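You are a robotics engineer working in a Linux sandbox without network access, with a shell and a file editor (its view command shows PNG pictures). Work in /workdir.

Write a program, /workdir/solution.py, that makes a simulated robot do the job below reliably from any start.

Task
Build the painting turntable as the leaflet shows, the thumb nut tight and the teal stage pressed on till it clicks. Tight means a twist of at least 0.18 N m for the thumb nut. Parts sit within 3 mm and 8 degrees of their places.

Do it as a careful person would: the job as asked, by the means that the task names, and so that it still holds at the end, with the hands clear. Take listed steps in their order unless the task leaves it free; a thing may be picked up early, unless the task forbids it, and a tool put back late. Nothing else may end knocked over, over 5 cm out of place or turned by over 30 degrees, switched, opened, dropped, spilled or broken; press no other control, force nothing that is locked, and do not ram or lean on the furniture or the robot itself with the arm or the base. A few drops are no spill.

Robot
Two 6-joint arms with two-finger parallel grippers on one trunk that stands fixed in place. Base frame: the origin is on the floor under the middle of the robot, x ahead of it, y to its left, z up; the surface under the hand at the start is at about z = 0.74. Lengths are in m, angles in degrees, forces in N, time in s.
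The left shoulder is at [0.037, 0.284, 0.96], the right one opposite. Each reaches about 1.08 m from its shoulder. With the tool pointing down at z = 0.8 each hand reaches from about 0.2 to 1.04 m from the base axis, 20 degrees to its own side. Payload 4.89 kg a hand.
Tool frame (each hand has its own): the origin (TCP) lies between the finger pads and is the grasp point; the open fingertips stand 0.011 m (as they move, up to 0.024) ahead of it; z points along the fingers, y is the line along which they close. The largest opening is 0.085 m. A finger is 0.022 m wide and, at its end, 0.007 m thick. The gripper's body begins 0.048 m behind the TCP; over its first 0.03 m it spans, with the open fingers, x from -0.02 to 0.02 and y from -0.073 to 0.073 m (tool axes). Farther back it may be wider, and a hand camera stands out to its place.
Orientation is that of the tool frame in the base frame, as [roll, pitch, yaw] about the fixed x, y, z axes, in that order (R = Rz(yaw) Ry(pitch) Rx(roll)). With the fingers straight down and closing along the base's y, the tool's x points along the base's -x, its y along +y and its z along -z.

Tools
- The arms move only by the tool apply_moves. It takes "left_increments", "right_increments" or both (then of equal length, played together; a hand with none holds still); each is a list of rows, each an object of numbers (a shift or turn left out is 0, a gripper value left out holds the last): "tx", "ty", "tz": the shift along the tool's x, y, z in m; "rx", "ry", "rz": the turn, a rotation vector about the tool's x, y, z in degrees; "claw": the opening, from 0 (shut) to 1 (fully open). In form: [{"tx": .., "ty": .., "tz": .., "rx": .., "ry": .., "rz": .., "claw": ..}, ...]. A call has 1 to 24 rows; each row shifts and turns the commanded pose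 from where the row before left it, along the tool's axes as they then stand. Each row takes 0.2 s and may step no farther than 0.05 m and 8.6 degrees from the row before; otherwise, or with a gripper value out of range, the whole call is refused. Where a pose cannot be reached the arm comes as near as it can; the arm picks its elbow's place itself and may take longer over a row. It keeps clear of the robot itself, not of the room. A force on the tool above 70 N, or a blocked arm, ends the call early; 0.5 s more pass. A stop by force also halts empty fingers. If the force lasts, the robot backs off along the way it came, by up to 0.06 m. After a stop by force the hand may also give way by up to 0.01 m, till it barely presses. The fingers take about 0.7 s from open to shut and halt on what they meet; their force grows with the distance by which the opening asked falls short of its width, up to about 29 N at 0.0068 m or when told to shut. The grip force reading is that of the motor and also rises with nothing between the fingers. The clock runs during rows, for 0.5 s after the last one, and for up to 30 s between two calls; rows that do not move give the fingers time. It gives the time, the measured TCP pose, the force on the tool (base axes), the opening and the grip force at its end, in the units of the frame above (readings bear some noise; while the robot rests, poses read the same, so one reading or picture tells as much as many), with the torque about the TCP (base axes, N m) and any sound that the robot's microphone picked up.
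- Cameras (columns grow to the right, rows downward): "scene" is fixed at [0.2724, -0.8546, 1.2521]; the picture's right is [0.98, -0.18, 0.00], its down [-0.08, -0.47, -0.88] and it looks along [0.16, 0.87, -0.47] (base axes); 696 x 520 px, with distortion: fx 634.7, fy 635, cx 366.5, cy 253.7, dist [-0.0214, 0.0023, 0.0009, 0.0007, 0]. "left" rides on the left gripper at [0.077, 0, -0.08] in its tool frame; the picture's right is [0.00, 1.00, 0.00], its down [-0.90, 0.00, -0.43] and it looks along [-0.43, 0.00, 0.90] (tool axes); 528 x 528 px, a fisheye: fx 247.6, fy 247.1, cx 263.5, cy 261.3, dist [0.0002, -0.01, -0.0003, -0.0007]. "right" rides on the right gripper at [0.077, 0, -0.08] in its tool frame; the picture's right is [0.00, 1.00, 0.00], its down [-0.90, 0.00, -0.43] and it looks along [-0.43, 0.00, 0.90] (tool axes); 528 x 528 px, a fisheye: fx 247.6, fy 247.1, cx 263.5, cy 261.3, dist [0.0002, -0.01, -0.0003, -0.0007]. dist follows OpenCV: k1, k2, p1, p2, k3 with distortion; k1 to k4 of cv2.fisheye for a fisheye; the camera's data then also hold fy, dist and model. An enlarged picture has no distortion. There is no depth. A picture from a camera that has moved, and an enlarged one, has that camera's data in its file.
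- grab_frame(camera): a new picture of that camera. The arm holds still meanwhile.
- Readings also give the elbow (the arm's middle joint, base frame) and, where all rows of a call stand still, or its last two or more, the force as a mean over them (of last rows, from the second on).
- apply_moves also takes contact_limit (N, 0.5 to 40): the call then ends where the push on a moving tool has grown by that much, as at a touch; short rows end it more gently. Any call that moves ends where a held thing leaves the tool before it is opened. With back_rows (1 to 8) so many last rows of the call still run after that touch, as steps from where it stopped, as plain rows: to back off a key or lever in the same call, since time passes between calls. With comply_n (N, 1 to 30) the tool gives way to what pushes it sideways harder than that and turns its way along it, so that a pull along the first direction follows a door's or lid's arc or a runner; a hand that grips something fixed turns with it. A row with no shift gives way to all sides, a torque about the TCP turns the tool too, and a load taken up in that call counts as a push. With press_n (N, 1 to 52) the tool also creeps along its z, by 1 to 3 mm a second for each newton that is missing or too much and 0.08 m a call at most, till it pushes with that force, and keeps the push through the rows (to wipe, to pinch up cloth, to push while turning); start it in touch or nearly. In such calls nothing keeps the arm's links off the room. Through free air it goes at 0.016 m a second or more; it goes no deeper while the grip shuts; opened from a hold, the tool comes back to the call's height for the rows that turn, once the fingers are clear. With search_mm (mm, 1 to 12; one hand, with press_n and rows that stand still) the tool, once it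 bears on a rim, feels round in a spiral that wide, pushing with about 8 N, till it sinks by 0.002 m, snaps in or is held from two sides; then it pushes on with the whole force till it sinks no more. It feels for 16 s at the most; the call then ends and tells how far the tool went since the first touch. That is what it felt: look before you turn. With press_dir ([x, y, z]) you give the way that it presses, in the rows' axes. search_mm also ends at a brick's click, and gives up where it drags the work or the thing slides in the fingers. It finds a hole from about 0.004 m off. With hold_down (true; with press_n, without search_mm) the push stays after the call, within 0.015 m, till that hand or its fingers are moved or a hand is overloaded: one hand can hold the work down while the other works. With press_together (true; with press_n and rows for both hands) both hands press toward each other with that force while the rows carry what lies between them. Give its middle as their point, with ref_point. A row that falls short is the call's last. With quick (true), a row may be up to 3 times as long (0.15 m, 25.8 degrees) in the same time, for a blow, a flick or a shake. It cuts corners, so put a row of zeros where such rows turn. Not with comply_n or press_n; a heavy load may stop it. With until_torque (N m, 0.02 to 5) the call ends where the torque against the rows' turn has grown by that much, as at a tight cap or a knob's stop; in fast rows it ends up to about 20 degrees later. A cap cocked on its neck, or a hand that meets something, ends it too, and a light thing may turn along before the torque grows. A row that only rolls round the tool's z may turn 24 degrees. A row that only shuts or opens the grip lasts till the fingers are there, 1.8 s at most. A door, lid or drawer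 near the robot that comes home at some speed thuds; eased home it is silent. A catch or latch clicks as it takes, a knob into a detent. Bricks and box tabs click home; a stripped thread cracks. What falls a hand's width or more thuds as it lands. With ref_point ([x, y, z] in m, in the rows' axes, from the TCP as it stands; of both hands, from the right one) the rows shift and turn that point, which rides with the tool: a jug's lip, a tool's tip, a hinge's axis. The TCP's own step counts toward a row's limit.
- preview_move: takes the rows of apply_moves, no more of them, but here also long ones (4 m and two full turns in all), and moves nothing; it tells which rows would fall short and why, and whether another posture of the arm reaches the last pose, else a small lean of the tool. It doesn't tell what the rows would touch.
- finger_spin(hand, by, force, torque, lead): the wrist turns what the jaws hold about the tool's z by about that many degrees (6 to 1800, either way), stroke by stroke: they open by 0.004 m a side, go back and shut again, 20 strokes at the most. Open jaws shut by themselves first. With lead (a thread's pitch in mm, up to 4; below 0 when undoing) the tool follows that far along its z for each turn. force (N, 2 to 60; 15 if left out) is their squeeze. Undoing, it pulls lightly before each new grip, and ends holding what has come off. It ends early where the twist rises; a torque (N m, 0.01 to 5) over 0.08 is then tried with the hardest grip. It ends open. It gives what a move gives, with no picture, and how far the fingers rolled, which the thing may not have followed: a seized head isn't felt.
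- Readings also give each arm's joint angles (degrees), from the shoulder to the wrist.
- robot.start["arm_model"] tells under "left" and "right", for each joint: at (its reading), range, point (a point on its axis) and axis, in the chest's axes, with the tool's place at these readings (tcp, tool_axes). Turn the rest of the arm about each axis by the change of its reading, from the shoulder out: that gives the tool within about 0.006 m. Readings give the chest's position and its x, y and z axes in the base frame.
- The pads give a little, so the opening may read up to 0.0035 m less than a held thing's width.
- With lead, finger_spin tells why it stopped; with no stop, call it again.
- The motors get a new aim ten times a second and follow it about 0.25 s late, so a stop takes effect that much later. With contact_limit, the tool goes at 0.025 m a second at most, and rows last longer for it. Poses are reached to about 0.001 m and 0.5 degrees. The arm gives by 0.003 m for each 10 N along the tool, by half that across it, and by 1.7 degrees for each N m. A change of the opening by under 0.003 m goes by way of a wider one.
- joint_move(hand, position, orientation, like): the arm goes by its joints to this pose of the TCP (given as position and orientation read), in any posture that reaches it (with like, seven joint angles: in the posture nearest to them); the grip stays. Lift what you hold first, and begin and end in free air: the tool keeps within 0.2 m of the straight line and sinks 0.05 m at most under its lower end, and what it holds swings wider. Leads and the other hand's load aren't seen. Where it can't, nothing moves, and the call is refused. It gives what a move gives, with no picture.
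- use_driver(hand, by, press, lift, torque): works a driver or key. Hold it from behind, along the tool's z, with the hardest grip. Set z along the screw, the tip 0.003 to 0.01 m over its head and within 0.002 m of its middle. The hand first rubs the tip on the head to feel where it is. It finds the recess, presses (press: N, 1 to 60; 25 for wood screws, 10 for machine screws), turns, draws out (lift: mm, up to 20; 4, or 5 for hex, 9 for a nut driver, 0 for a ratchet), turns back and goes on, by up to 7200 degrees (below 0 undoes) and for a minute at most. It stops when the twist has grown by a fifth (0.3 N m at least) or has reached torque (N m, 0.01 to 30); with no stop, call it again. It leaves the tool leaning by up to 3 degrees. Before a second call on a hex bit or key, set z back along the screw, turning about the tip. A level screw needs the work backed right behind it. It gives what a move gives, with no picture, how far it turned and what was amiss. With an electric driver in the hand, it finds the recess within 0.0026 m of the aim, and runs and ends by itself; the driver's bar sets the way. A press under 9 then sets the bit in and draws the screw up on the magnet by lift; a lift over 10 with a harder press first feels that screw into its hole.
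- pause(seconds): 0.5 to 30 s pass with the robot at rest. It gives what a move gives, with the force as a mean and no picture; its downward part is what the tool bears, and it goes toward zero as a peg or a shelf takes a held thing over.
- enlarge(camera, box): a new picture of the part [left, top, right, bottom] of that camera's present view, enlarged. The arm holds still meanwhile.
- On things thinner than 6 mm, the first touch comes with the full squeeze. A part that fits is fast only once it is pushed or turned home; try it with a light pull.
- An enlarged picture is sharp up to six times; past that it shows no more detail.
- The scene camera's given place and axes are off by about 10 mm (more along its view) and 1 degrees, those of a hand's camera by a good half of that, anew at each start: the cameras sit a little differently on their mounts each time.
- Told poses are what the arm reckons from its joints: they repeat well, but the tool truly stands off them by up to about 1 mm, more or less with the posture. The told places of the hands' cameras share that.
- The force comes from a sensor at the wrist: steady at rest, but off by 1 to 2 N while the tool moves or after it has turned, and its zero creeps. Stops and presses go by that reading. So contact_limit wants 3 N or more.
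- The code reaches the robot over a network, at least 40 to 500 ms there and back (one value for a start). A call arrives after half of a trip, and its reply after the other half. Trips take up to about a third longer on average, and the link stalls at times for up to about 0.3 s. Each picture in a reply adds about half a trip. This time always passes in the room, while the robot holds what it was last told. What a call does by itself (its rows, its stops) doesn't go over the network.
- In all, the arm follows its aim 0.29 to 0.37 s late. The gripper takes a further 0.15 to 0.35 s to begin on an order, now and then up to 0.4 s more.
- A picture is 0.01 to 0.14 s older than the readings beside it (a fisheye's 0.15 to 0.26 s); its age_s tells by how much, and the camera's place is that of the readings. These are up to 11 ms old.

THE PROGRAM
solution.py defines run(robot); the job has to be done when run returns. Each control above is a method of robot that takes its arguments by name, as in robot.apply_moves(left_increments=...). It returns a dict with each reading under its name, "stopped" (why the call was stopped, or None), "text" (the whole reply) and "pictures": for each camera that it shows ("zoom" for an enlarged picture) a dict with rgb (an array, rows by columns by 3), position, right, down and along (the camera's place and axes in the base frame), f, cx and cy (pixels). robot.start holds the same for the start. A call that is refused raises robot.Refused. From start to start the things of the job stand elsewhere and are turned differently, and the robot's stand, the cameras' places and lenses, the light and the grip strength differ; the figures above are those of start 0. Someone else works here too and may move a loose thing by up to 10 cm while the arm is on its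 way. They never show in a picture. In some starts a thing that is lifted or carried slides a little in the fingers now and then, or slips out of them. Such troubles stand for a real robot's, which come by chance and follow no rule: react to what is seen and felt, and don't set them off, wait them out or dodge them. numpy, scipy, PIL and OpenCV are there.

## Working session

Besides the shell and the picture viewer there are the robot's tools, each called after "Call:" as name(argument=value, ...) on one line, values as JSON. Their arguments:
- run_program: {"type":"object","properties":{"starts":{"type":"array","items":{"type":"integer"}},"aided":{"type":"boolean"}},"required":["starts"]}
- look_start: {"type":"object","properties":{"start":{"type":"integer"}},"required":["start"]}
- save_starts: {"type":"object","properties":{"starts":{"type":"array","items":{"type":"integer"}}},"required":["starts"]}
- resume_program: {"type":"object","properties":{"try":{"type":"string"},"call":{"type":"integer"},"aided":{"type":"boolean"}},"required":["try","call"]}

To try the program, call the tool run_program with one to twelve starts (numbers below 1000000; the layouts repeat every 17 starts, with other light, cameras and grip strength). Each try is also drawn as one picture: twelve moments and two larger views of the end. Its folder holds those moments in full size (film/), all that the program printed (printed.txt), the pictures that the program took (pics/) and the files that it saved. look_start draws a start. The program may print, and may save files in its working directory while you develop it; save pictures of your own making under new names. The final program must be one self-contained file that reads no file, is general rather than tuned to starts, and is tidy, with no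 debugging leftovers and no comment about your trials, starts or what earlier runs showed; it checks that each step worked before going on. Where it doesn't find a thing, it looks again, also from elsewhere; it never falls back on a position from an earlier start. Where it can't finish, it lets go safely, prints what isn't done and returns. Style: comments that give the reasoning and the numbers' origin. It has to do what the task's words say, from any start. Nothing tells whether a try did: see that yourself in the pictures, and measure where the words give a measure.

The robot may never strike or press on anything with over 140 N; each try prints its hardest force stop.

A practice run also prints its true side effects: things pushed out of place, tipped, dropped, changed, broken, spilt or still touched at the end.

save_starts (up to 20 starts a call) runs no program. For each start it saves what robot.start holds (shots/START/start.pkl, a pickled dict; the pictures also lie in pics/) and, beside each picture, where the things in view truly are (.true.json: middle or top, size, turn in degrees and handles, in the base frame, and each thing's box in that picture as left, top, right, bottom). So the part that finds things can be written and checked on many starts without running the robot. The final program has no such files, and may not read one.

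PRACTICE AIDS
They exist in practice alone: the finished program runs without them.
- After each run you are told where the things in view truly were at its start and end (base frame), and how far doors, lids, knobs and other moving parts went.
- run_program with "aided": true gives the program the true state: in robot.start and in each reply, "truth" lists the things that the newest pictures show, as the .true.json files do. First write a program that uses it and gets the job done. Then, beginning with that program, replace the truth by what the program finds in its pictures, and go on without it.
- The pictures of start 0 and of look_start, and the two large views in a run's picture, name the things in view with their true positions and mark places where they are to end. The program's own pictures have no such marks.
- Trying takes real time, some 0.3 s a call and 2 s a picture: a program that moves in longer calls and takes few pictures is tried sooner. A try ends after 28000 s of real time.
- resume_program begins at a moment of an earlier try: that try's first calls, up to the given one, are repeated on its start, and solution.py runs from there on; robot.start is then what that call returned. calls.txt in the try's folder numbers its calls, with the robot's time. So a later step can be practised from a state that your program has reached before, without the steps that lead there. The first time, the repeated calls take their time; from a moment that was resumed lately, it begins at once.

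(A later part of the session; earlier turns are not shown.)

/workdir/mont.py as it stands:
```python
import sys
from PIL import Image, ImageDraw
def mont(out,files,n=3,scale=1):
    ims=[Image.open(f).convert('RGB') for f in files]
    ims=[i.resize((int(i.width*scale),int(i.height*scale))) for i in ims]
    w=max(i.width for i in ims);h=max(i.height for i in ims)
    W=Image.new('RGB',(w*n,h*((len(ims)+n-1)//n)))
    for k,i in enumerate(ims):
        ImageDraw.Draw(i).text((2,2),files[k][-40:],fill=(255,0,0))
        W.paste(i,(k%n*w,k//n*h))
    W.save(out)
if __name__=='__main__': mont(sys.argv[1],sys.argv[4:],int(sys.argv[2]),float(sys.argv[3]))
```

Call:
resume_program(try="008_start14", call=203, aided=true)

```text
start 14: the program ran to its end; ended at 412 s after 84 calls; force stops 0; side effects: none; picture: runs/010_start14/film.png
truly, at the start (base frame, m): turntable base middle [0.571, -0.062, 0.774], turned -4.0 degrees; ball cage middle [0.444, 0.225, 0.752], turned -78.0 degrees; steel ball middle [0.637, 0.05, 0.749], turned -82.0 degrees; steel ball middle [0.661, 0.207, 0.749], turned 16.0 degrees; steel ball middle [0.413, 0.065, 0.749], turned 164.0 degrees; steel ball middle [0.353, 0.005, 0.749], turned -12.0 degrees; steel ball middle [0.484, 0.333, 0.753], turned -147.0 degrees; steel ball middle [0.402, -0.077, 0.749], turned 120.0 degrees; turntable platter middle [0.574, -0.305, 0.752], turned -90.0 degrees; spindle collar middle [0.395, -0.508, 0.744], turned 174.0 degrees; thumb nut middle [0.418, -0.274, 0.75], turned -147.0 degrees; painting stage middle [0.339, -0.366, 0.764], turned 162.0 degrees; bearing pan middle [0.504, 0.235, 0.745], turned -90.0 degrees; platter pan middle [0.519, -0.315, 0.745], turned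 -90.0 degrees; red hose plug middle [0.771, 0.41, 0.785], turned -90.0 degrees; turntable leaflet middle [0.825, -0.019, 0.873], turned -86.0 degrees
truly, at the end (base frame, m): turntable base middle [0.567, -0.067, 0.774], turned -5.0 degrees; ball cage middle [0.568, -0.067, 0.762], turned -79.0 degrees; steel ball middle [0.578, -0.116, 0.763], turned -161.0 degrees; steel ball middle [0.531, -0.1, 0.763], turned 163.0 degrees; turntable platter middle [0.568, -0.068, 0.781], turned -91.0 degrees; painting stage middle [0.568, -0.068, 0.802], turned 161.0 degrees; bearing pan middle [0.504, 0.235, 0.745], turned -90.0 degrees; turntable leaflet middle [0.825, -0.019, 0.873], turned -86.0 degrees; platter pan middle [0.519, -0.315, 0.745], turned -90.0 degrees; red air hose middle [0.641, 0.5, 0.751]; blue air hose middle [0.675, 0.505, 0.755]; red hose plug middle [0.771, 0.41, 0.785], turned -90.0 degrees; blue hose plug middle [0.771, 0.465, 0.785], turned -90.0 degrees; blue hose plug middle [0.771, 0.545, 0.785], turned -90.0 degrees; plunger pan middle [0.669, -0.275, 0.52], turned -90.0 degrees; red hose plug middle [0.771, 0.59, 0.785], turned -90.0 degrees
T [-0.03, 0.0, 0.0] op 0.0556 33.9
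go [ 0.5682 -0.0678  0.8807] t 392.3 [0.5694, -0.0682, 0.8821] [179.9, -0.1, 179.7] F [0.2, -0.5, -0.4] T [0.05, 0.02, 0.01] op 0.0556 35.5
go [ 0.5682 -0.0678  0.8707] t 393.4 [0.568, -0.0685, 0.8713] [179.9, -0.1, 179.7] F [0.3, 0.1, -0.2] T [-0.02, 0.06, 0.01] op 0.0556 34.4
go [ 0.5682 -0.0678  0.8707] t 394.3 [0.5686, -0.0676, 0.8703] [179.9, 0.0, 179.7] F [0.2, -0.1, -0.6] T [0.01, 0.06, -0.01] op 0.0556 34.6
   TRUE [([0.569, -0.067, 0.843], 0, 161.0, [0.818, 0.867])]
   TRUE [([0.567, -0.067, 0.774], 0, -5.0, [0.74, 0.809])]
STOP stopped in row 17 (right hand): the force on the tool changed by as mu
down t 398.3 [0.5689, -0.0672, 0.8414] [179.9, -0.1, 179.7] F [0.1, 0.5, 0.5] T [-0.07, 0.02, 0.03] op 0.0556 35.2
   >> ["stopped in row 17 (right hand): the force on the tool changed by as much as was asked; the commanded pose now lies on the row's line, as far along as the tool got"]
   TRUE [([0.569, -0.067, 0.814], 0, 161.0, [0.79, 0.838])]
   TRUE [([0.567, -0.067, 0.774], 0, -5.0, [0.74, 0.809])]
real 356.29530668258667
press t 400.8 [0.569, -0.0671, 0.8411] [180.0, 0.0, 179.7] F [1.1, -0.3, 6.7] T [-0.13, 0.06, -0.01] op 0.0556 34.7
   >> []
['stopped', 'text', 'time', 'chest position', 'chest axes', 'stops so far', 'truth', 'pictures']
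press t 403.1 [0.5681, -0.0672, 0.8294] [180.0, 0.3, 179.7] F [-6.1, -0.9, 13.1] T [-0.15, -0.04, 0.01] op 0.0556 34.2
   >> ['heard: snap']
['stopped', 'text', 'time', 'chest position', 'chest axes', 'heard', 'stops so far', 'truth', 'pictures']
press t 405.4 [0.5681, -0.0673, 0.8293] [180.0, 0.2, 179.7] F [-6.0, -0.3, 16.4] T [-0.17, 0.08, 0.01] op 0.0556 35.1
   >> []
['stopped', 'text', 'time', 'chest position', 'chest axes', 'stops so far', 'truth', 'pictures']
press t 407.7 [0.5682, -0.0673, 0.8292] [180.0, 0.3, 179.7] F [-8.7, -1.0, 25.7] T [-0.25, 0.09, 0.02] op 0.0556 35.3
   >> []
['stopped', 'text', 'time', 'chest position', 'chest axes', 'stops so far', 'truth', 'pictures']
   TRUE [([0.568, -0.067, 0.802], 0, 161.0, [0.778, 0.826])]
   TRUE [([0.567, -0.067, 0.774], 0, -5.0, [0.74, 0.809])]
claw 0.0660 t 410.5 [0.568, -0.0675, 0.8295] [180.0, 0.4, 179.7] F [-0.3, 0.3, -0.1] T [-0.08, -0.07, 0.03] op 0.0655 0.1
go [ 0.5682 -0.0678  0.88  ] t 411.6 [0.5692, -0.0672, 0.8687] [180.0, 0.4, 179.7] F [0.0, 0.0, -0.2] T [-0.03, -0.02, -0.01] op 0.0655 0.0
   TRUE [([0.568, -0.068, 0.802], 0, 161.0, [0.778, 0.826])]
   TRUE [([0.567, -0.067, 0.774], 0, -5.0, [0.74, 0.809])]
```

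```bash
cd /workdir; cut -c1-300 runs/010*/printed.txt | grep -v '^go' | grep -v '>> \[\]' | head -90;  cd runs/010*; tail -9 calls.txt; F=(pics/*zoom.png); python3 ../../mont.py ../../m1.png 5 0.6 ${F[@]}
```

```text
claw 0.0420 t 261.5 [0.5678, -0.0676, 0.8031] [179.8, 0.5, 180.0] F [0.4, -0.4, 0.0] T [0.05, 0.04, 0.01] op 0.0424 0.0
claw 0.0000 t 270.0 [0.3964, -0.5082, 0.7659] [-179.9, 0.0, 180.0] F [0.0, -0.2, 0.3] T [0.05, 0.0, 0.02] op 0.0237 34.8
   TRUE [([0.567, -0.068, 0.82], 0, 174.0, [0.815, 0.824])]
   TRUE [([0.568, -0.068, 0.774], 0, -3.0, [0.74, 0.809])]
STOP stopped in row 15 (right hand): the force on the tool changed by as mu
down t 280.3 [0.5687, -0.0679, 0.8165] [-179.9, 0.0, 180.0] F [0.6, -0.3, 0.9] T [0.03, -0.05, 0.02] op 0.0237 34.9
   >> ["stopped in row 15 (right hand): the force on the tool changed by as much as was asked; the commanded pose now lies on the row's line, as far along as the tool got"]
   TRUE [([0.567, -0.068, 0.795], 0, 174.0, [0.791, 0.8])]
   TRUE [([0.568, -0.068, 0.774], 0, -3.0, [0.74, 0.809])]
real 52.34448838233948
claw 0.0340 t 281.8 [0.5679, -0.0674, 0.8163] [-179.9, 0.0, 180.0] F [0.3, -0.1, 0.3] T [0.02, 0.02, 0.0] op 0.0335 0.1
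   TRUE [([0.567, -0.068, 0.795], 0, 174.0, [0.791, 0.8])]
   TRUE [([0.568, -0.068, 0.774], 0, -3.0, [0.74, 0.809])]
claw 0.0000 t 292.8 [0.4183, -0.2744, 0.7714] [-179.9, 0.0, -180.0] F [0.3, 0.5, 0.1] T [-0.08, 0.02, 0.02] op 0.0281 34.8
   TRUE [([0.568, -0.067, 0.82], 0, 22.0, [0.814, 0.826])]
   TRUE [([0.568, -0.068, 0.774], 0, -3.0, [0.74, 0.809])]
STOP stopped in row 5 (right hand): the force on the tool changed by as muc
down t 305.0 [0.5681, -0.0679, 0.8343] [179.8, 0.1, -10.2] F [0.1, -1.2, -1.7] T [0.01, 0.04, 0.01] op 0.0281 34.9
   >> ["stopped in row 5 (right hand): the force on the tool changed by as much as was asked; the commanded pose now lies on the row's line, as far along as the tool got"]
   TRUE [([0.568, -0.068, 0.813], 0, 22.0, [0.807, 0.819])]
   TRUE [([0.568, -0.068, 0.774], 0, -3.0, [0.74, 0.809])]
real 101.8381416797638
[22.3, 29.1, 0.0, 101.5, 130.4, 90.1, -147.6] [320.0, -20.0]
first t 309.6 [0.5682, -0.0681, 0.833] [179.9, 0.1, 50.1] F [-1.5, -6.0, 2.2] T [-0.16, 0.1, -0.22] op 0.0281 34.8
back t 315.1 [0.5682, -0.0678, 0.8295] [179.7, 0.3, -9.9] F [-1.6, -3.5, 0.7] T [-0.2, 0.06, 0.0] op 0.0281 17.3
turn t 318.4 [0.568, -0.0681, 0.8284] [-179.9, 0.4, 50.3] F [-1.5, -3.0, -4.2] T [-0.12, 0.04, -0.24] op 0.0281 16.5
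[22.2, 29.6, 0.0, 101.5, 130.7, 90.1, 151.9]
back t 323.5 [0.5679, -0.0677, 0.8284] [179.6, 0.0, -9.8] F [-1.6, -2.7, 0.2] T [-0.03, 0.02, 0.02] op 0.0281 17.4
turn t 327.0 [0.5678, -0.0677, 0.8273] [-179.9, 0.3, 49.8] F [-1.9, -3.3, -4.4] T [-0.1, 0.05, -0.25] op 0.0281 16.1
[22.2, 29.7, 0.0, 101.6, 131.0, 90.0, 152.5]
   TRUE [([0.568, -0.068, 0.81], 0, -157.0, [0.804, 0.816])]
   TRUE [([0.568, -0.068, 0.774], 0, -4.0, [0.74, 0.809])]
back t 332.2 [0.5678, -0.0675, 0.8272] [179.5, 0.1, -10.0] F [-2.4, -3.4, 0.7] T [0.06, 0.01, -0.01] op 0.0281 16.5
turn t 336.4 [0.5681, -0.0676, 0.8262] [-179.8, 0.4, 49.8] F [-2.5, -2.4, -6.1] T [-0.24, -0.04, -0.22] op 0.0281 16.4
[22.2, 29.9, 0.0, 101.5, 130.9, 90.0, 152.5]
back t 342.7 [0.5679, -0.0677, 0.8276] [179.9, 0.2, -10.2] F [-0.3, -0.1, 3.2] T [-0.04, 0.03, 0.04] op 0.0281 16.4
turn t 346.0 [0.5679, -0.0678, 0.8265] [-179.9, 0.2, 49.7] F [-1.6, -2.4, -3.9] T [-0.22, 0.06, -0.21] op 0.0281 16.5
[22.2, 29.8, 0.0, 101.8, 131.3, 90.0, 152.5]
back t 351.1 [0.5679, -0.0674, 0.8254] [179.7, 0.1, -10.2] F [0.4, -0.2, -0.4] T [-0.04, 0.03, -0.03] op 0.0281 16.8
turn t 354.4 [0.5679, -0.0677, 0.8245] [-179.8, 0.4, 49.9] F [-2.3, -3.2, -4.2] T [-0.11, 0.03, -0.2] op 0.0281 16.6
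[22.3, 30.0, 0.0, 101.6, 131.2, 90.0, 152.3]
back t 359.4 [0.5676, -0.0677, 0.8245] [179.7, 0.3, -9.8] F [-2.3, -3.4, 0.5] T [0.01, -0.08, 0.04] op 0.0281 16.5
turn t 362.7 [0.5682, -0.0671, 0.824] [-179.8, 0.2, 50.0] F [1.1, 0.3, -4.5] T [-0.06, -0.07, -0.26] op 0.0273 15.9
[22.2, 30.1, 0.0, 101.8, 131.6, 89.9, 152.2]
back t 367.6 [0.568, -0.0677, 0.8236] [179.6, -0.1, -9.9] F [0.6, -4.2, -0.2] T [-0.13, 0.03, -0.03] op 0.0273 13.6
STOP stopped in row 3 (right hand): the torque grew by the amount asked; th
turn t 368.6 [0.5685, -0.0677, 0.8236] [179.7, 0.3, -20.2] F [-1.6, 1.0, -0.6] T [-0.08, -0.03, -0.21] op 0.0273 12.9
   >> ['stopped in row 3 (right hand): the torque grew by the amount asked; the commanded pose is now the measured one']
[22.2, 30.2, 0.0, 101.6, 131.4, 90.1, -137.6]
   TRUE [([0.567, -0.067, 0.806], 0, 84.0, [0.8, 0.812])]
   TRUE [([0.567, -0.067, 0.774], 0, -5.0, [0.74, 0.809])]
claw 0.0360 t 370.2 [0.5685, -0.0677, 0.8236] [179.7, 0.3, -20.1] F [0.0, 0.3, -0.4] T [-0.05, -0.02, -0.02] op 0.0356 0.1
claw 0.0000 t 371.7 [0.5685, -0.0677, 0.8237] [179.7, 0.3, -20.1] F [-0.6, 0.7, 0.4] T [-0.05, -0.04, -0.03] op 0.0273 35.1
tight t 372.6 [0.5685, -0.0678, 0.8237] [179.7, 0.3, -22.6] F [-0.3, -0.3, 0.1] T [0.01, -0.06, 0.2] op 0.0273 34.4
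tight t 373.5 [0.5684, -0.0678, 0.8237] [179.7, 0.3, -25.3] F [-0.5, -0.4, -0.1] T [0.04, -0.03, 0.26] op 0.0268 34.8
tight t 374.4 [0.5683, -0.0678, 0.8237] [179.7, 0.4, -28.5] F [-0.8, -0.3, 0.4] T [-0.02, -0.07, 0.3] op 0.0273 35.0
tight t 375.3 [0.5684, -0.068, 0.8237] [179.7, 0.0, -31.4] F [-1.0, 0.5, -0.1] T [0.01, -0.04, 0.38] op 0.0273 34.6
   TRUE [([0.567, -0.067, 0.806], 0, 76.0, [0.8, 0.812])]
   TRUE [([0.567, -0.067, 0.774], 0, -5.0, [0.74, 0.809])]
claw 0.0380 t 376.8 [0.5684, -0.068, 0.8237] [179.7, -0.1, -32.0] F [0.3, -0.1, -0.3] T [0.01, 0.05, -0.02] op 0.0385 0.1
   TRUE [([0.567, -0.067, 0.806], 0, 76.0, [0.8, 0.812])]
   TRUE [([0.567, -0.067, 0.774], 0, -5.0, [0.74, 0.809])]
claw 0.0000 t 387.9 [0.3391, -0.3659, 0.7916] [-179.9, -0.2, -179.8] F [0.1, 0.3, 0.0] T [-0.05, 0.04, 0.0] op 0.0556 34.6
   TRUE [([0.569, -0.067, 0.843], 0, 161.0, [0.818, 0.867])]
   TRUE [([0.567, -0.067, 0.774], 0, -5.0, [0.74, 0.809])]
STOP stopped in row 17 (right hand): the force on the tool changed by as mu
down t 398.3 [0.5689, -0.0672, 0.8414] [179.9, -0.1, 179.7] F [0.1, 0.5, 0.5] T [-0.07, 0.02, 0.03] op 0.0556 35.2
   >> ["stopped in row 17 (right hand): the force on the tool changed by as much as was asked; the commanded pose now lies on the row's line, as far along as the tool got"]
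   TRUE [([0.569, -0.067, 0.814], 0, 161.0, [0.79, 0.838])]
   TRUE [([0.567, -0.067, 0.774], 0, -5.0, [0.74, 0.809])]
real 356.29530668258667
press t 400.8 [0.569, -0.0671, 0.8411] [180.0, 0.0, 179.7] F [1.1, -0.3, 6.7] T [-0.13, 0.06, -0.01] op 0.0556 34.7
['stopped', 'text', 'time', 'chest position', 'chest axes', 'stops so far', 'truth', 'pictures']
press t 403.1 [0.5681, -0.0672, 0.8294] [180.0, 0.3, 179.7] F [-6.1, -0.9, 13.1] T [-0.15, -0.04, 0.01] op 0.0556 34.2
   >> ['heard: snap']
['stopped', 'text', 'time', 'chest position', 'chest axes', 'heard', 'stops so far', 'truth', 'pictures']
press t 405.4 [0.5681, -0.0673, 0.8293] [180.0, 0.2, 179.7] F [-6.0, -0.3, 16.4] T [-0.17, 0.08, 0.01] op 0.0556 35.1
['stopped', 'text', 'time', 'chest position', 'chest axes', 'stops so far', 'truth', 'pictures']
press t 407.7 [0.5682, -0.0673, 0.8292] [180.0, 0.3, 179.7] F [-8.7, -1.0, 25.7] T [-0.25, 0.09, 0.02] op 0.0556 35.3
['stopped', 'text', 'time', 'chest position', 'chest axes', 'stops so far', 'truth', 'pictures']
   TRUE [([0.568, -0.067, 0.802], 0, 161.0, [0.778, 0.826])]
   TRUE [([0.567, -0.067, 0.774], 0, -5.0, [0.74, 0.809])]
claw 0.0660 t 410.5 [0.568, -0.0675, 0.8295] [180.0, 0.4, 179.7] F [-0.3, 0.3, -0.1] T [-0.08, -0.07, 0.03] op 0.0655 0.1
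   TRUE [([0.568, -0.068, 0.802], 0, 161.0, [0.778, 0.826])]
   TRUE [([0.567, -0.067, 0.774], 0, -5.0, [0.74, 0.809])]
279 398.4 s enlarge
280 400.8 s apply_moves
281 403.1 s apply_moves
282 405.4 s apply_moves
283 407.7 s apply_moves
284 407.8 s enlarge
285 410.5 s apply_moves
286 411.6 s apply_moves
287 411.7 s enlarge
```

View /workdir/m1.png

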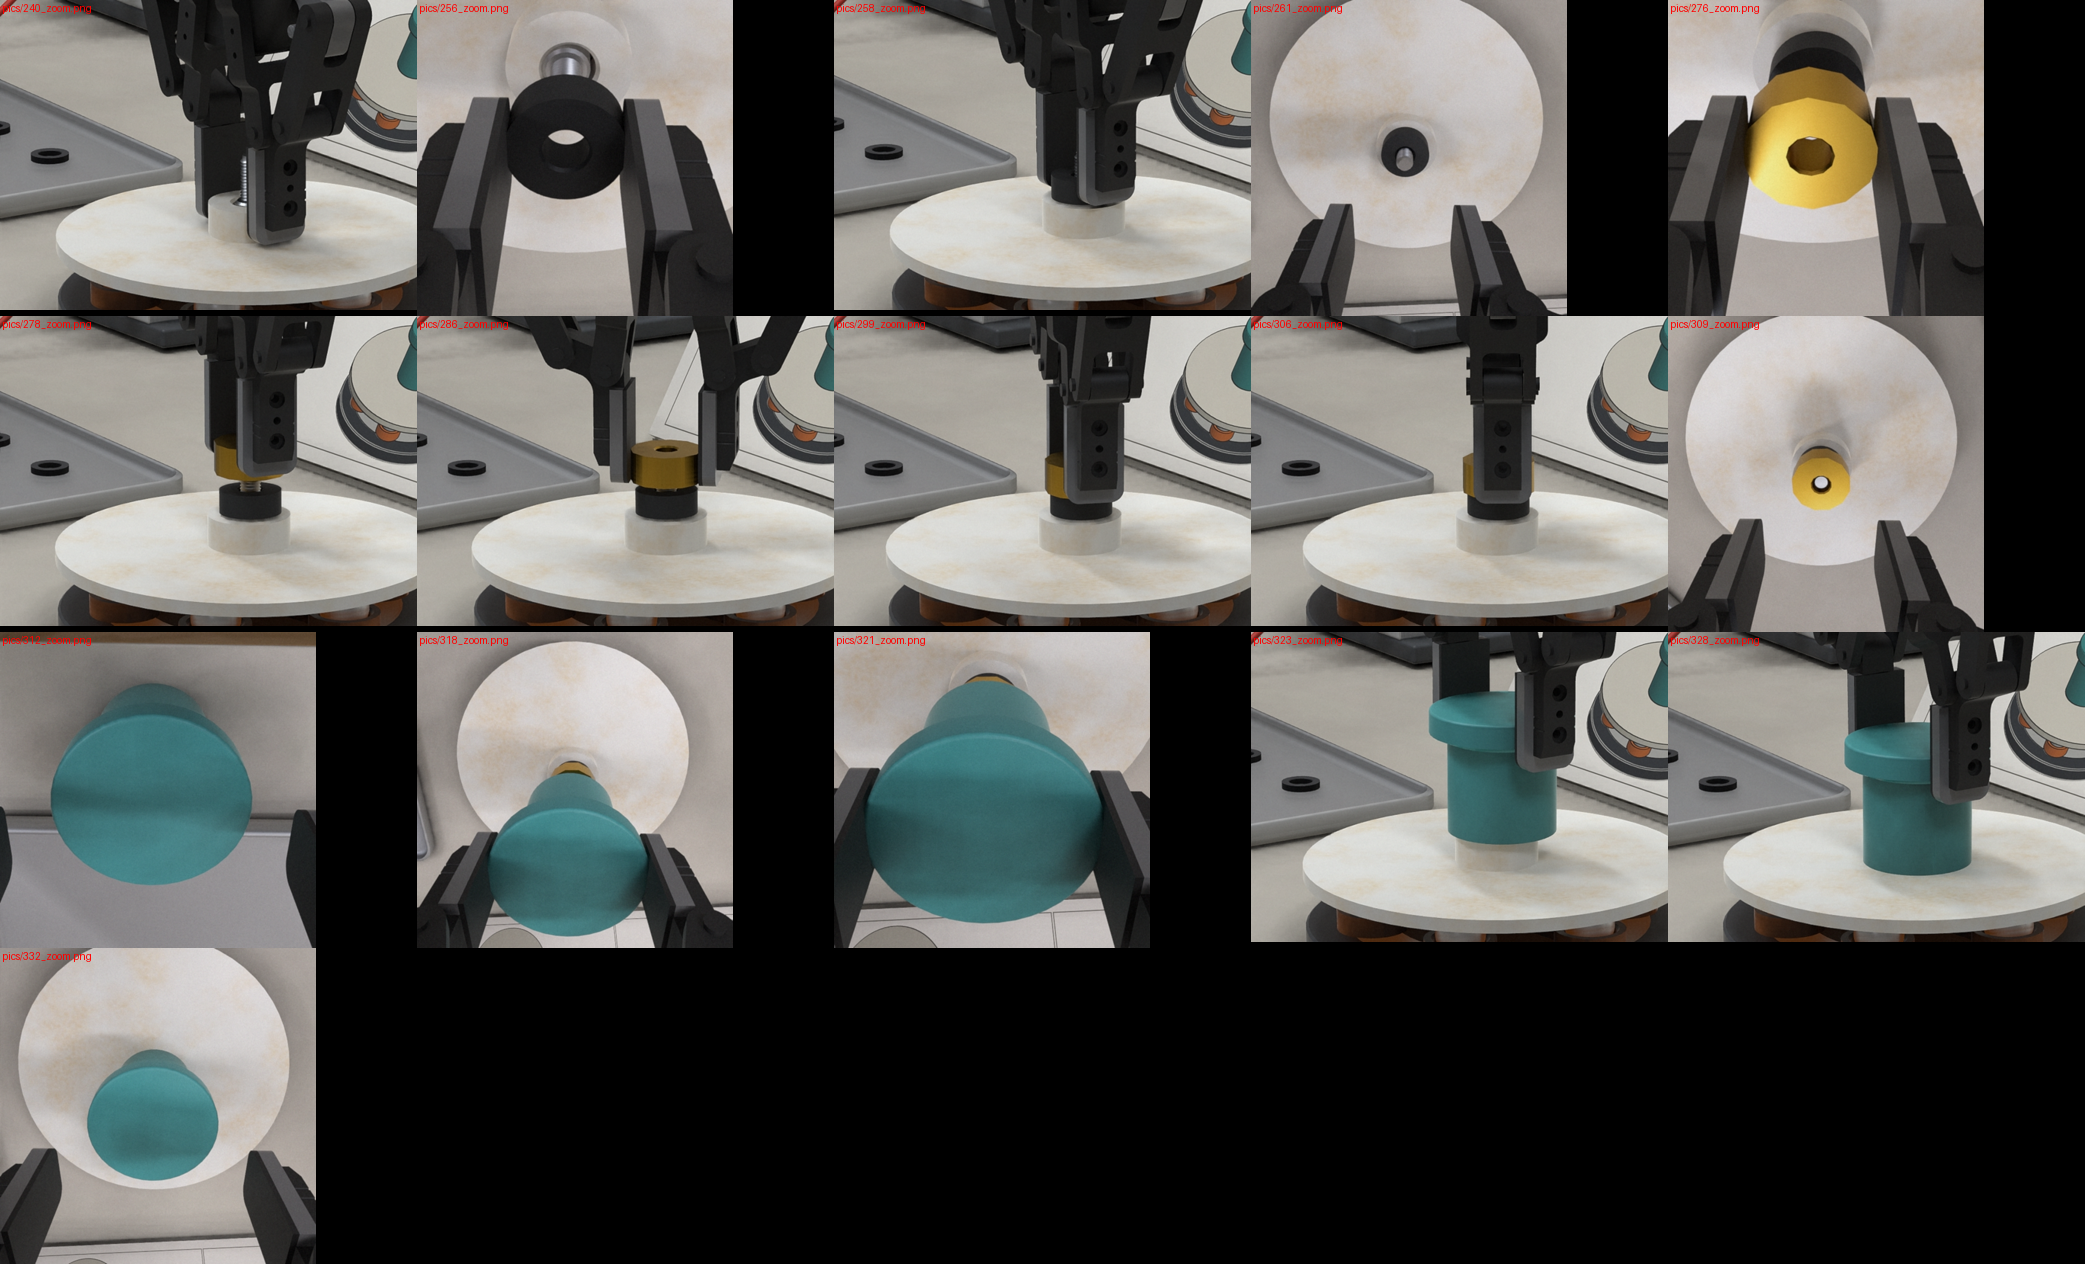

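```bash
cd /workdir && ls && ls dev runs && cat dev/lib0.py && cat dev/a2.py && cat solution.py && cat dump.py mont.py
```

```text
dev
dump.py
m1.png
m2.png
m3.png
mont.py
pics
runs
shots
solution.py
start0
dev:
a1.py
a2.py
lib0.py

runs:
002_start14
003_start14
004_start1
005_start14
006_start14
007_start14
008_start14
009_start14
010_start14
import numpy as np, pickle, time, cv2
from PIL import Image
from scipy.spatial.transform import Rotation as Rot
def down(yaw=0.0,tilt=0.0):
    return (Rot.from_euler('z',yaw,degrees=True)*Rot.from_matrix(np.diag([-1.,1,-1]))*Rot.from_euler('y',tilt,degrees=True)).as_matrix()
class B:
    def __init__(s,robot):
        s.r=robot; s.last=dict(robot.start); s.log=[]
    def upd(s,r):
        s.last.update(r); return r
    def pose(s,h):
        return np.array(s.last[h+'_position']),Rot.from_euler('xyz',s.last[h+'_orientation'],degrees=True).as_matrix()
    def rows(s,h,p=None,R=None,step=0.04,ang=8):
        p0,R0=s.pose(h)
        p=p0 if p is None else np.array(p,float); R=R0 if R is None else R
        rv=Rot.from_matrix(R0.T@R).as_rotvec(degrees=True)
        n=int(max(1,np.ceil(np.linalg.norm(p-p0)/step),np.ceil(np.linalg.norm(rv)/ang)))
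        out=[];Rc=R0
        for i in range(n):
            t=Rc.T@(p-p0)/n
            out.append(dict(zip(('tx','ty','tz','rx','ry','rz'),map(float,(*t,*(rv/n))))))
            Rc=Rc@Rot.from_rotvec(rv/n,degrees=True).as_matrix()
        return out
    def play(s,h,rows,**k):
        for i in range(0,len(rows),24):
            r=s.upd(s.r.apply_moves(**{h+'_increments':rows[i:i+24]},**k))
            if r['stopped']: print('STOP',r['stopped'][:70]); break
        return r
    def go(s,h,p=None,R=None,claw=None,step=0.04,**k):
        rows=s.rows(h,p,R,step)
        if claw is not None: rows[0]['claw']=claw
        r=s.play(h,rows,**k)
        s.show(h,'go %s'%(None if p is None else np.round(p,4)))
        return r
    def show(s,h,t=''):
        L=s.last
        print(t,'t',L['time'],L[h+'_position'],L[h+'_orientation'],'F',L[h+'_contact_force'],'T',L[h+'_torque'],'op',L[h+'_opening'],L[h+'_gripper_force'])
    def claw(s,h,w):
        r=s.play(h,[{'claw':float(w/0.085)}]); s.show(h,'claw %.4f'%w); return r
    def cam(s,h):
        if h=='scene': 
            c=s.r.start['pictures'][h]; return c['position'],np.array([c['right'],c['down'],c['along']])
        p,R=s.pose(h)
        return p+R@[.077,0,-.08],np.array([[0,1,0],[-.903,0,-.43],[-.43,0,.903]])@R.T
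    def zoom(s,h,P,rad,tag=''):
        o,A=s.cam(h);c=s.r.start['pictures'][h]
        v=A@(np.array(P)-o);d=np.linalg.norm(v)
        if h=='scene': uv=v[:2]/v[2]*c['f']+[c['cx'],c['cy']]
        else:
            th=np.arccos(v[2]/d);uv=v[:2]/np.linalg.norm(v[:2])*th*c['f']+[c['cx'],c['cy']]
        w=np.arctan(rad/d)*c['f']
        return s.box(h,[uv[0]-w,uv[1]-w,uv[0]+w,uv[1]+w],tag)
    def box(s,h,b,tag=''):
        H,W=s.r.start['pictures'][h]['rgb'].shape[:2]
        b=[int(round(x)) for x in np.clip(b,0,[W,H,W,H])]
        r=s.r.enlarge(camera=h,box=b)
        s.log.append(dict(tag=tag,cam=h,box=b,pic=r['pictures']['zoom'],truth=r.get('truth'),state={k:v for k,v in s.last.items() if k not in('pictures','truth','text')}))
        return r
    def save(s):
        pickle.dump(s.log,open('log.pkl','wb'))
    def T(s,name,r=None):
        return [np.array(t['centre']) for t in (r or s.r.start)['truth'] if name in t['name']]
    def fine(s,h,p,R,n=3,tol=0.0003):
        for i in range(n):
            s.go(h,p,R,step=0.02)
            if np.linalg.norm(s.pose(h)[0]-p)<tol: break
    def extra(s,r):
        print('   >>',[l for l in r['text'].split('\n') if not l.startswith(('left','right','chest','time','stops so'))])
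    def tru(s,r,name):
        print('   TRUE',[(t['centre'],t['tilt'],t['yaw'],t['foot_top_z']) for t in r['truth'] if name in t['name']])
def tip(w): return 0.0245-0.05715+np.sqrt(0.05715**2-(w/2-0.005)**2)
def resume(robot):
    b=B(robot)
    d=pickle.load(open('/workdir/shots/14/start.pkl','rb')) if 0 else None
    rs={c:robot.grab_frame(camera=c) for c in('left','right','scene')}
    robot.start['pictures']={c:rs[c]['pictures'][c] for c in rs}
    robot.start['truth']=rs['scene'].get('truth')
    b.upd(robot.pause(seconds=.5))
    return b
import pickle,numpy as np,sys,cv2
from scipy.spatial.transform import Rotation as Rot
from scipy.optimize import least_squares
from scipy import ndimage as ni
np.set_printoptions(precision=3,suppress=True,linewidth=200)
L=pickle.load(open('runs/003_start14/log.pkl','rb'))
a=np.radians(25.5)
A0=np.array([[0,1,0],[-np.cos(a),0,-np.sin(a)],[-np.sin(a),0,np.cos(a)]]);O0=np.array([.077,0,-.08])
def tool(e,mode):
    h=e['cam'];st=e['state'];c=e['pic']
    if mode=='tcp':
        return np.array(st[h+'_position']),Rot.from_euler('xyz',st[h+'_orientation'],degrees=True).as_matrix()
    R=Rot.from_matrix(np.array([c['right'],c['down'],c['along']]).T@A0).as_matrix()
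    return c['position']-R@O0,R
def cam(e,m,mode):
    p,R=tool(e,mode)
    return p+R@(O0+m[:3]/1000),A0@Rot.from_rotvec(m[3:6],degrees=True).as_matrix().T@R.T
def proj(e,oA,P):
    v=(P-oA[0])@oA[1].T;c=e['pic'];return v[...,:2]/v[...,2:]*c['f']+[c['cx'],c['cy']]
def back(e,oA,uv,z,k=1):
    c=e['pic'];d=np.concatenate([(uv-[c['cx'],c['cy']])/c['f']/k,np.ones((len(uv),1))],1)@oA[1]
    return oA[0]+d*((z-oA[0][2])/d[:,2:])
def edges(e,oA,c,r,z,sign,w):
    g=ni.gaussian_filter(e['pic']['rgb'].astype(float).mean(2),0.7)
    t=np.linspace(0,2*np.pi,180,endpoint=False);rr=r+np.linspace(-w,w,81)
    P=np.stack([c[0]+np.outer(np.cos(t),rr),c[1]+np.outer(np.sin(t),rr),np.full((180,81),z)],-1)
    uv=proj(e,oA,P);pr=ni.map_coordinates(g,[uv[...,1],uv[...,0]],order=1,cval=np.nan)
    d=ni.gaussian_filter1d(pr,2,axis=1,order=1)*sign
    ok=np.isfinite(pr).all(1);out=[]
    for i in np.where(ok)[0]:
        k=d[i].argmax()
        if 2<k<78 and d[i,k]>1:
            s=.5*(d[i,k-1]-d[i,k+1])/(d[i,k-1]-2*d[i,k]+d[i,k+1])
            out.append(uv[i,k]+s*(uv[i,k+1]-uv[i,k]))
    return np.array(out)
if __name__=='__main__':
  V=[e for e in L if e['tag']=='cal']
  for mode in('tcp','cam'):
   for freef in (0,1):
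    x=np.array([0,0,0,0,0,0,514,-6,754,41,59,75.,0,0])
    for w in(.008,.003,.002):
        E=[[edges(e,cam(e,x,mode),x[6:8]/1e3,x[9+j]/1e3,(x[8]+(x[12] if j==2 else 0))/1e3,s,w) for j,s in enumerate((1,-1,1))] for e in V]
        def res(x,split=False):
            o=[[np.linalg.norm(back(e,cam(e,x,mode),uv,(x[8]+(x[12] if j==2 else 0))/1e3,1+x[13]/100*freef)[:,:2]*1e3-x[6:8],axis=1)-x[9+j] for j,uv in enumerate(Es)] for e,Es in zip(V,E)]
            return o if split else np.concatenate(sum(o,[]))
        x=least_squares(res,x,loss='cauchy',f_scale=w*100).x
    print(mode,x,np.median(abs(res(x))))
    print(np.array([[np.median(abs(r)) for r in o] for o in res(x,True)]).T)
import numpy as np, pickle, time, cv2
from PIL import Image
from scipy.spatial.transform import Rotation as Rot
def down(yaw=0.0,tilt=0.0):
    return (Rot.from_euler('z',yaw,degrees=True)*Rot.from_matrix(np.diag([-1.,1,-1]))*Rot.from_euler('y',tilt,degrees=True)).as_matrix()
class B:
    def __init__(s,robot):
        s.r=robot; s.last=dict(robot.start); s.log=[]
    def upd(s,r):
        s.last.update(r); return r
    def pose(s,h):
        return np.array(s.last[h+'_position']),Rot.from_euler('xyz',s.last[h+'_orientation'],degrees=True).as_matrix()
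    def rows(s,h,p=None,R=None,step=0.04,ang=8):
        p0,R0=s.pose(h)
        p=p0 if p is None else np.array(p,float); R=R0 if R is None else R
        rv=Rot.from_matrix(R0.T@R).as_rotvec(degrees=True)
        n=int(max(1,np.ceil(np.linalg.norm(p-p0)/step),np.ceil(np.linalg.norm(rv)/ang)))
        out=[];Rc=R0
        for i in range(n):
            t=Rc.T@(p-p0)/n
            out.append(dict(zip(('tx','ty','tz','rx','ry','rz'),map(float,(*t,*(rv/n))))))
            Rc=Rc@Rot.from_rotvec(rv/n,degrees=True).as_matrix()
        return out
    def play(s,h,rows,**k):
        for i in range(0,len(rows),24):
            r=s.upd(s.r.apply_moves(**{h+'_increments':rows[i:i+24]},**k))
            if r['stopped']: print('STOP',r['stopped'][:70]); break
        return r
    def go(s,h,p=None,R=None,claw=None,step=0.04,**k):
        rows=s.rows(h,p,R,step)
        if claw is not None: rows[0]['claw']=claw
        r=s.play(h,rows,**k)
        s.show(h,'go %s'%(None if p is None else np.round(p,4)))
        return r
    def show(s,h,t=''):
        L=s.last
        print(t,'t',L['time'],L[h+'_position'],L[h+'_orientation'],'F',L[h+'_contact_force'],'T',L[h+'_torque'],'op',L[h+'_opening'],L[h+'_gripper_force'])
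    def claw(s,h,w):
        r=s.play(h,[{'claw':float(w/0.085)}]); s.show(h,'claw %.4f'%w); return r
    def cam(s,h):
        if h=='scene': 
            c=s.r.start['pictures'][h]; return c['position'],np.array([c['right'],c['down'],c['along']])
        p,R=s.pose(h)
        return p+R@[.077,0,-.08],np.array([[0,1,0],[-.903,0,-.43],[-.43,0,.903]])@R.T
    def zoom(s,h,P,rad,tag=''):
        o,A=s.cam(h);c=s.r.start['pictures'][h]
        v=A@(np.array(P)-o);d=np.linalg.norm(v)
        if h=='scene': uv=v[:2]/v[2]*c['f']+[c['cx'],c['cy']]
        else:
            th=np.arccos(v[2]/d);uv=v[:2]/np.linalg.norm(v[:2])*th*c['f']+[c['cx'],c['cy']]
        w=np.arctan(rad/d)*c['f']
        return s.box(h,[uv[0]-w,uv[1]-w,uv[0]+w,uv[1]+w],tag)
    def box(s,h,b,tag=''):
        H,W=s.r.start['pictures'][h]['rgb'].shape[:2]
        b=[int(round(x)) for x in np.clip(b,0,[W,H,W,H])]
        r=s.r.enlarge(camera=h,box=b)
        s.log.append(dict(tag=tag,cam=h,box=b,pic=r['pictures']['zoom'],truth=r.get('truth'),state={k:v for k,v in s.last.items() if k not in('pictures','truth','text')}))
        return r
    def save(s):
        pickle.dump(s.log,open('log.pkl','wb'))
    def T(s,name,r=None):
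        return [np.array(t['centre']) for t in (r or s.r.start)['truth'] if name in t['name']]
    def fine(s,h,p,R,n=3,tol=0.0003):
        for i in range(n):
            s.go(h,p,R,step=0.02)
            if np.linalg.norm(s.pose(h)[0]-p)<tol: break
    def extra(s,r):
        print('   >>',[l for l in r['text'].split('\n') if not l.startswith(('left','right','chest','time','stops so'))])
    def tru(s,r,name):
        print('   TRUE',[(t['centre'],t['tilt'],t['yaw'],t['foot_top_z']) for t in r['truth'] if name in t['name']])
def tip(w): return 0.0245-0.05715+np.sqrt(0.05715**2-(w/2-0.005)**2)
def resume(robot):
    b=B(robot)
    d=pickle.load(open('/workdir/shots/14/start.pkl','rb')) if 0 else None
    rs={c:robot.grab_frame(camera=c) for c in('left','right','scene')}
    robot.start['pictures']={c:rs[c]['pictures'][c] for c in rs}
    robot.start['truth']=rs['scene'].get('truth')
    b.upd(robot.pause(seconds=.5))
    return b
def nudge(b,h,p):
    for i in range(3):
        if np.linalg.norm((b.pose(h)[0]-p)[:2])<.0005: break
        b.go(h,p)
def run(robot):
    t0=time.time()
    b=resume(robot); h='right'
    b.claw(h,.042)
    b.go(h,b.pose(h)[0]*[1,1,0]+[0,0,.87])
    base=np.array([.5682,-.0678,0]);top=np.array([*base[:2],0.7545])
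    for name,z0,hgt,w,grip,seat in [('collar',.74,.009,.024,.002,.790),('nut',.744,.012,.028,.003,.8085),('stage',.74,.048,.056,.032,.778)]:
        c=[q for q in b.T(name)][0]+([.001,0,0] if name=='collar' else 0)
        b.go(h,[*c[:2],0.87],down(0),claw=(w+.014)/.085)
        zg=z0+grip+tip(w)
        b.go(h,[*c[:2],zg+.025],down(0))
        nudge(b,h,[*c[:2],zg+.025])
        if name=='stage': b.zoom(h,[*c[:2],.77],.05,name+'_pre')
        b.go(h,[*c[:2],zg],step=.005,contact_limit=5)
        r=b.claw(h,0);b.extra(r)
        zo=.809+.006+zg-z0+(.004 if name=='stage' else 0)
        b.go(h,[*c[:2],zo+.01],step=.02)
        b.go(h,[*base[:2],zo+.01],down(170 if name=='nut' else 0))
        if name=='stage': b.zoom(h,[*base[:2],.80],.09,name+'_wide');
        b.go(h,[*base[:2],zo]);nudge(b,h,[*base[:2],zo])
        r=b.zoom(h,[*base[:2],.815+hgt/2],.03+hgt/3,name+'_over');b.tru(r,name);b.tru(r,'base')
        r=b.play(h,[{'tz':.002}]*int((zo-(seat+zg-z0-.005))/.002),contact_limit=4);b.show(h,'down');b.extra(r)
        r=b.zoom('scene',top+[0,0,.04],.06,name+'_on');b.tru(r,name);b.tru(r,'base')
        print('real',time.time()-t0)
        if name=='nut':
            print(b.last['right_joint angles'],b.last["right joints allow a turn about the tool's z of"])
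            r=b.play(h,[{'tz':0}]*2+[{'rz':20}]*15,press_n=3,until_torque=.12);b.show(h,'first');b.extra(r)
            for k in range(8):
                r=b.play(h,[{'claw':.036/.085}]+[{'rz':-300/13}]*13+[{'tz':.001},{'claw':.024/.085}]);b.show(h,'back');b.extra(r)
                r=b.play(h,[{'rz':300/13}]*13,until_torque=.12);b.show(h,'turn');b.extra(r);print(b.last['right_joint angles'])
                if r['stopped'] or k==1:
                    q=b.zoom('scene',top+[0,0,.04],.06,'spun');b.tru(q,'nut');b.tru(q,'base')
                    if b.T('nut',q)[0][2]<.8065: break
            b.claw(h,.036);b.claw(h,0)
            T0=b.last['right_torque'][2]
            for k in range(10):
                r=b.play(h,[{'rz':3}]);b.show(h,'tight');b.extra(r)
                if abs(r['right_torque'][2]-T0)>.4: break
            q=b.zoom('scene',top+[0,0,.04],.06,'spun');b.tru(q,'nut');b.tru(q,'base')
        if name=='stage':
            for f in (6,12,18,25):
                r=b.play(h,[{'tz':0}]*8,press_n=f);b.show(h,'press');b.extra(r);print([k for k in r if not k.startswith(('left','right'))])
            q=b.zoom('scene',top+[0,0,.04],.06,'pressed');b.tru(q,'stage');b.tru(q,'base')
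        b.claw(h,w+.01)
        b.go(h,[*base[:2],.88])
        r=b.zoom(h,top+[0,0,.04],.08,name+'_done');b.tru(r,name);b.tru(r,'base')
    b.save()
import json,pickle,glob
def things(s):
    seen={}
    for f in glob.glob(f'shots/{s}/pics/*.true.json'):
        for t in json.load(open(f))['things']:
            seen.setdefault((t['name'],tuple(t.get('centre',t.get('top',[])))),[t,''])[1]+=f.split('_')[-1][0]
    return seen
if __name__=='__main__':
  for s in range(4,17):
    d=pickle.load(open(f'shots/{s}/start.pkl','rb'))
    print('==',s,d['left_position'],d['right_position'],d['pictures']['scene']['position'])
    out=[]
    for k,(t,c) in sorted(things(s).items()):
        if 'size' not in t: print(t); continue
        out.append(f"{t['name'].split()[-1]}{t['centre']}"+(f"y{t['yaw']}" if 'leaf' in t['name'] else '')+(f" TILT{t['tilt']}" if t['tilt'] and 'ball' not in t['name'].split()[-1] and 'plug' not in t['name'] else ''))
    print(' '.join(out))
import sys
from PIL import Image, ImageDraw
def mont(out,files,n=3,scale=1):
    ims=[Image.open(f).convert('RGB') for f in files]
    ims=[i.resize((int(i.width*scale),int(i.height*scale))) for i in ims]
    w=max(i.width for i in ims);h=max(i.height for i in ims)
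    W=Image.new('RGB',(w*n,h*((len(ims)+n-1)//n)))
    for k,i in enumerate(ims):
        ImageDraw.Draw(i).text((2,2),files[k][-40:],fill=(255,0,0))
        W.paste(i,(k%n*w,k//n*h))
    W.save(out)
if __name__=='__main__': mont(sys.argv[1],sys.argv[4:],int(sys.argv[2]),float(sys.argv[3]))
```

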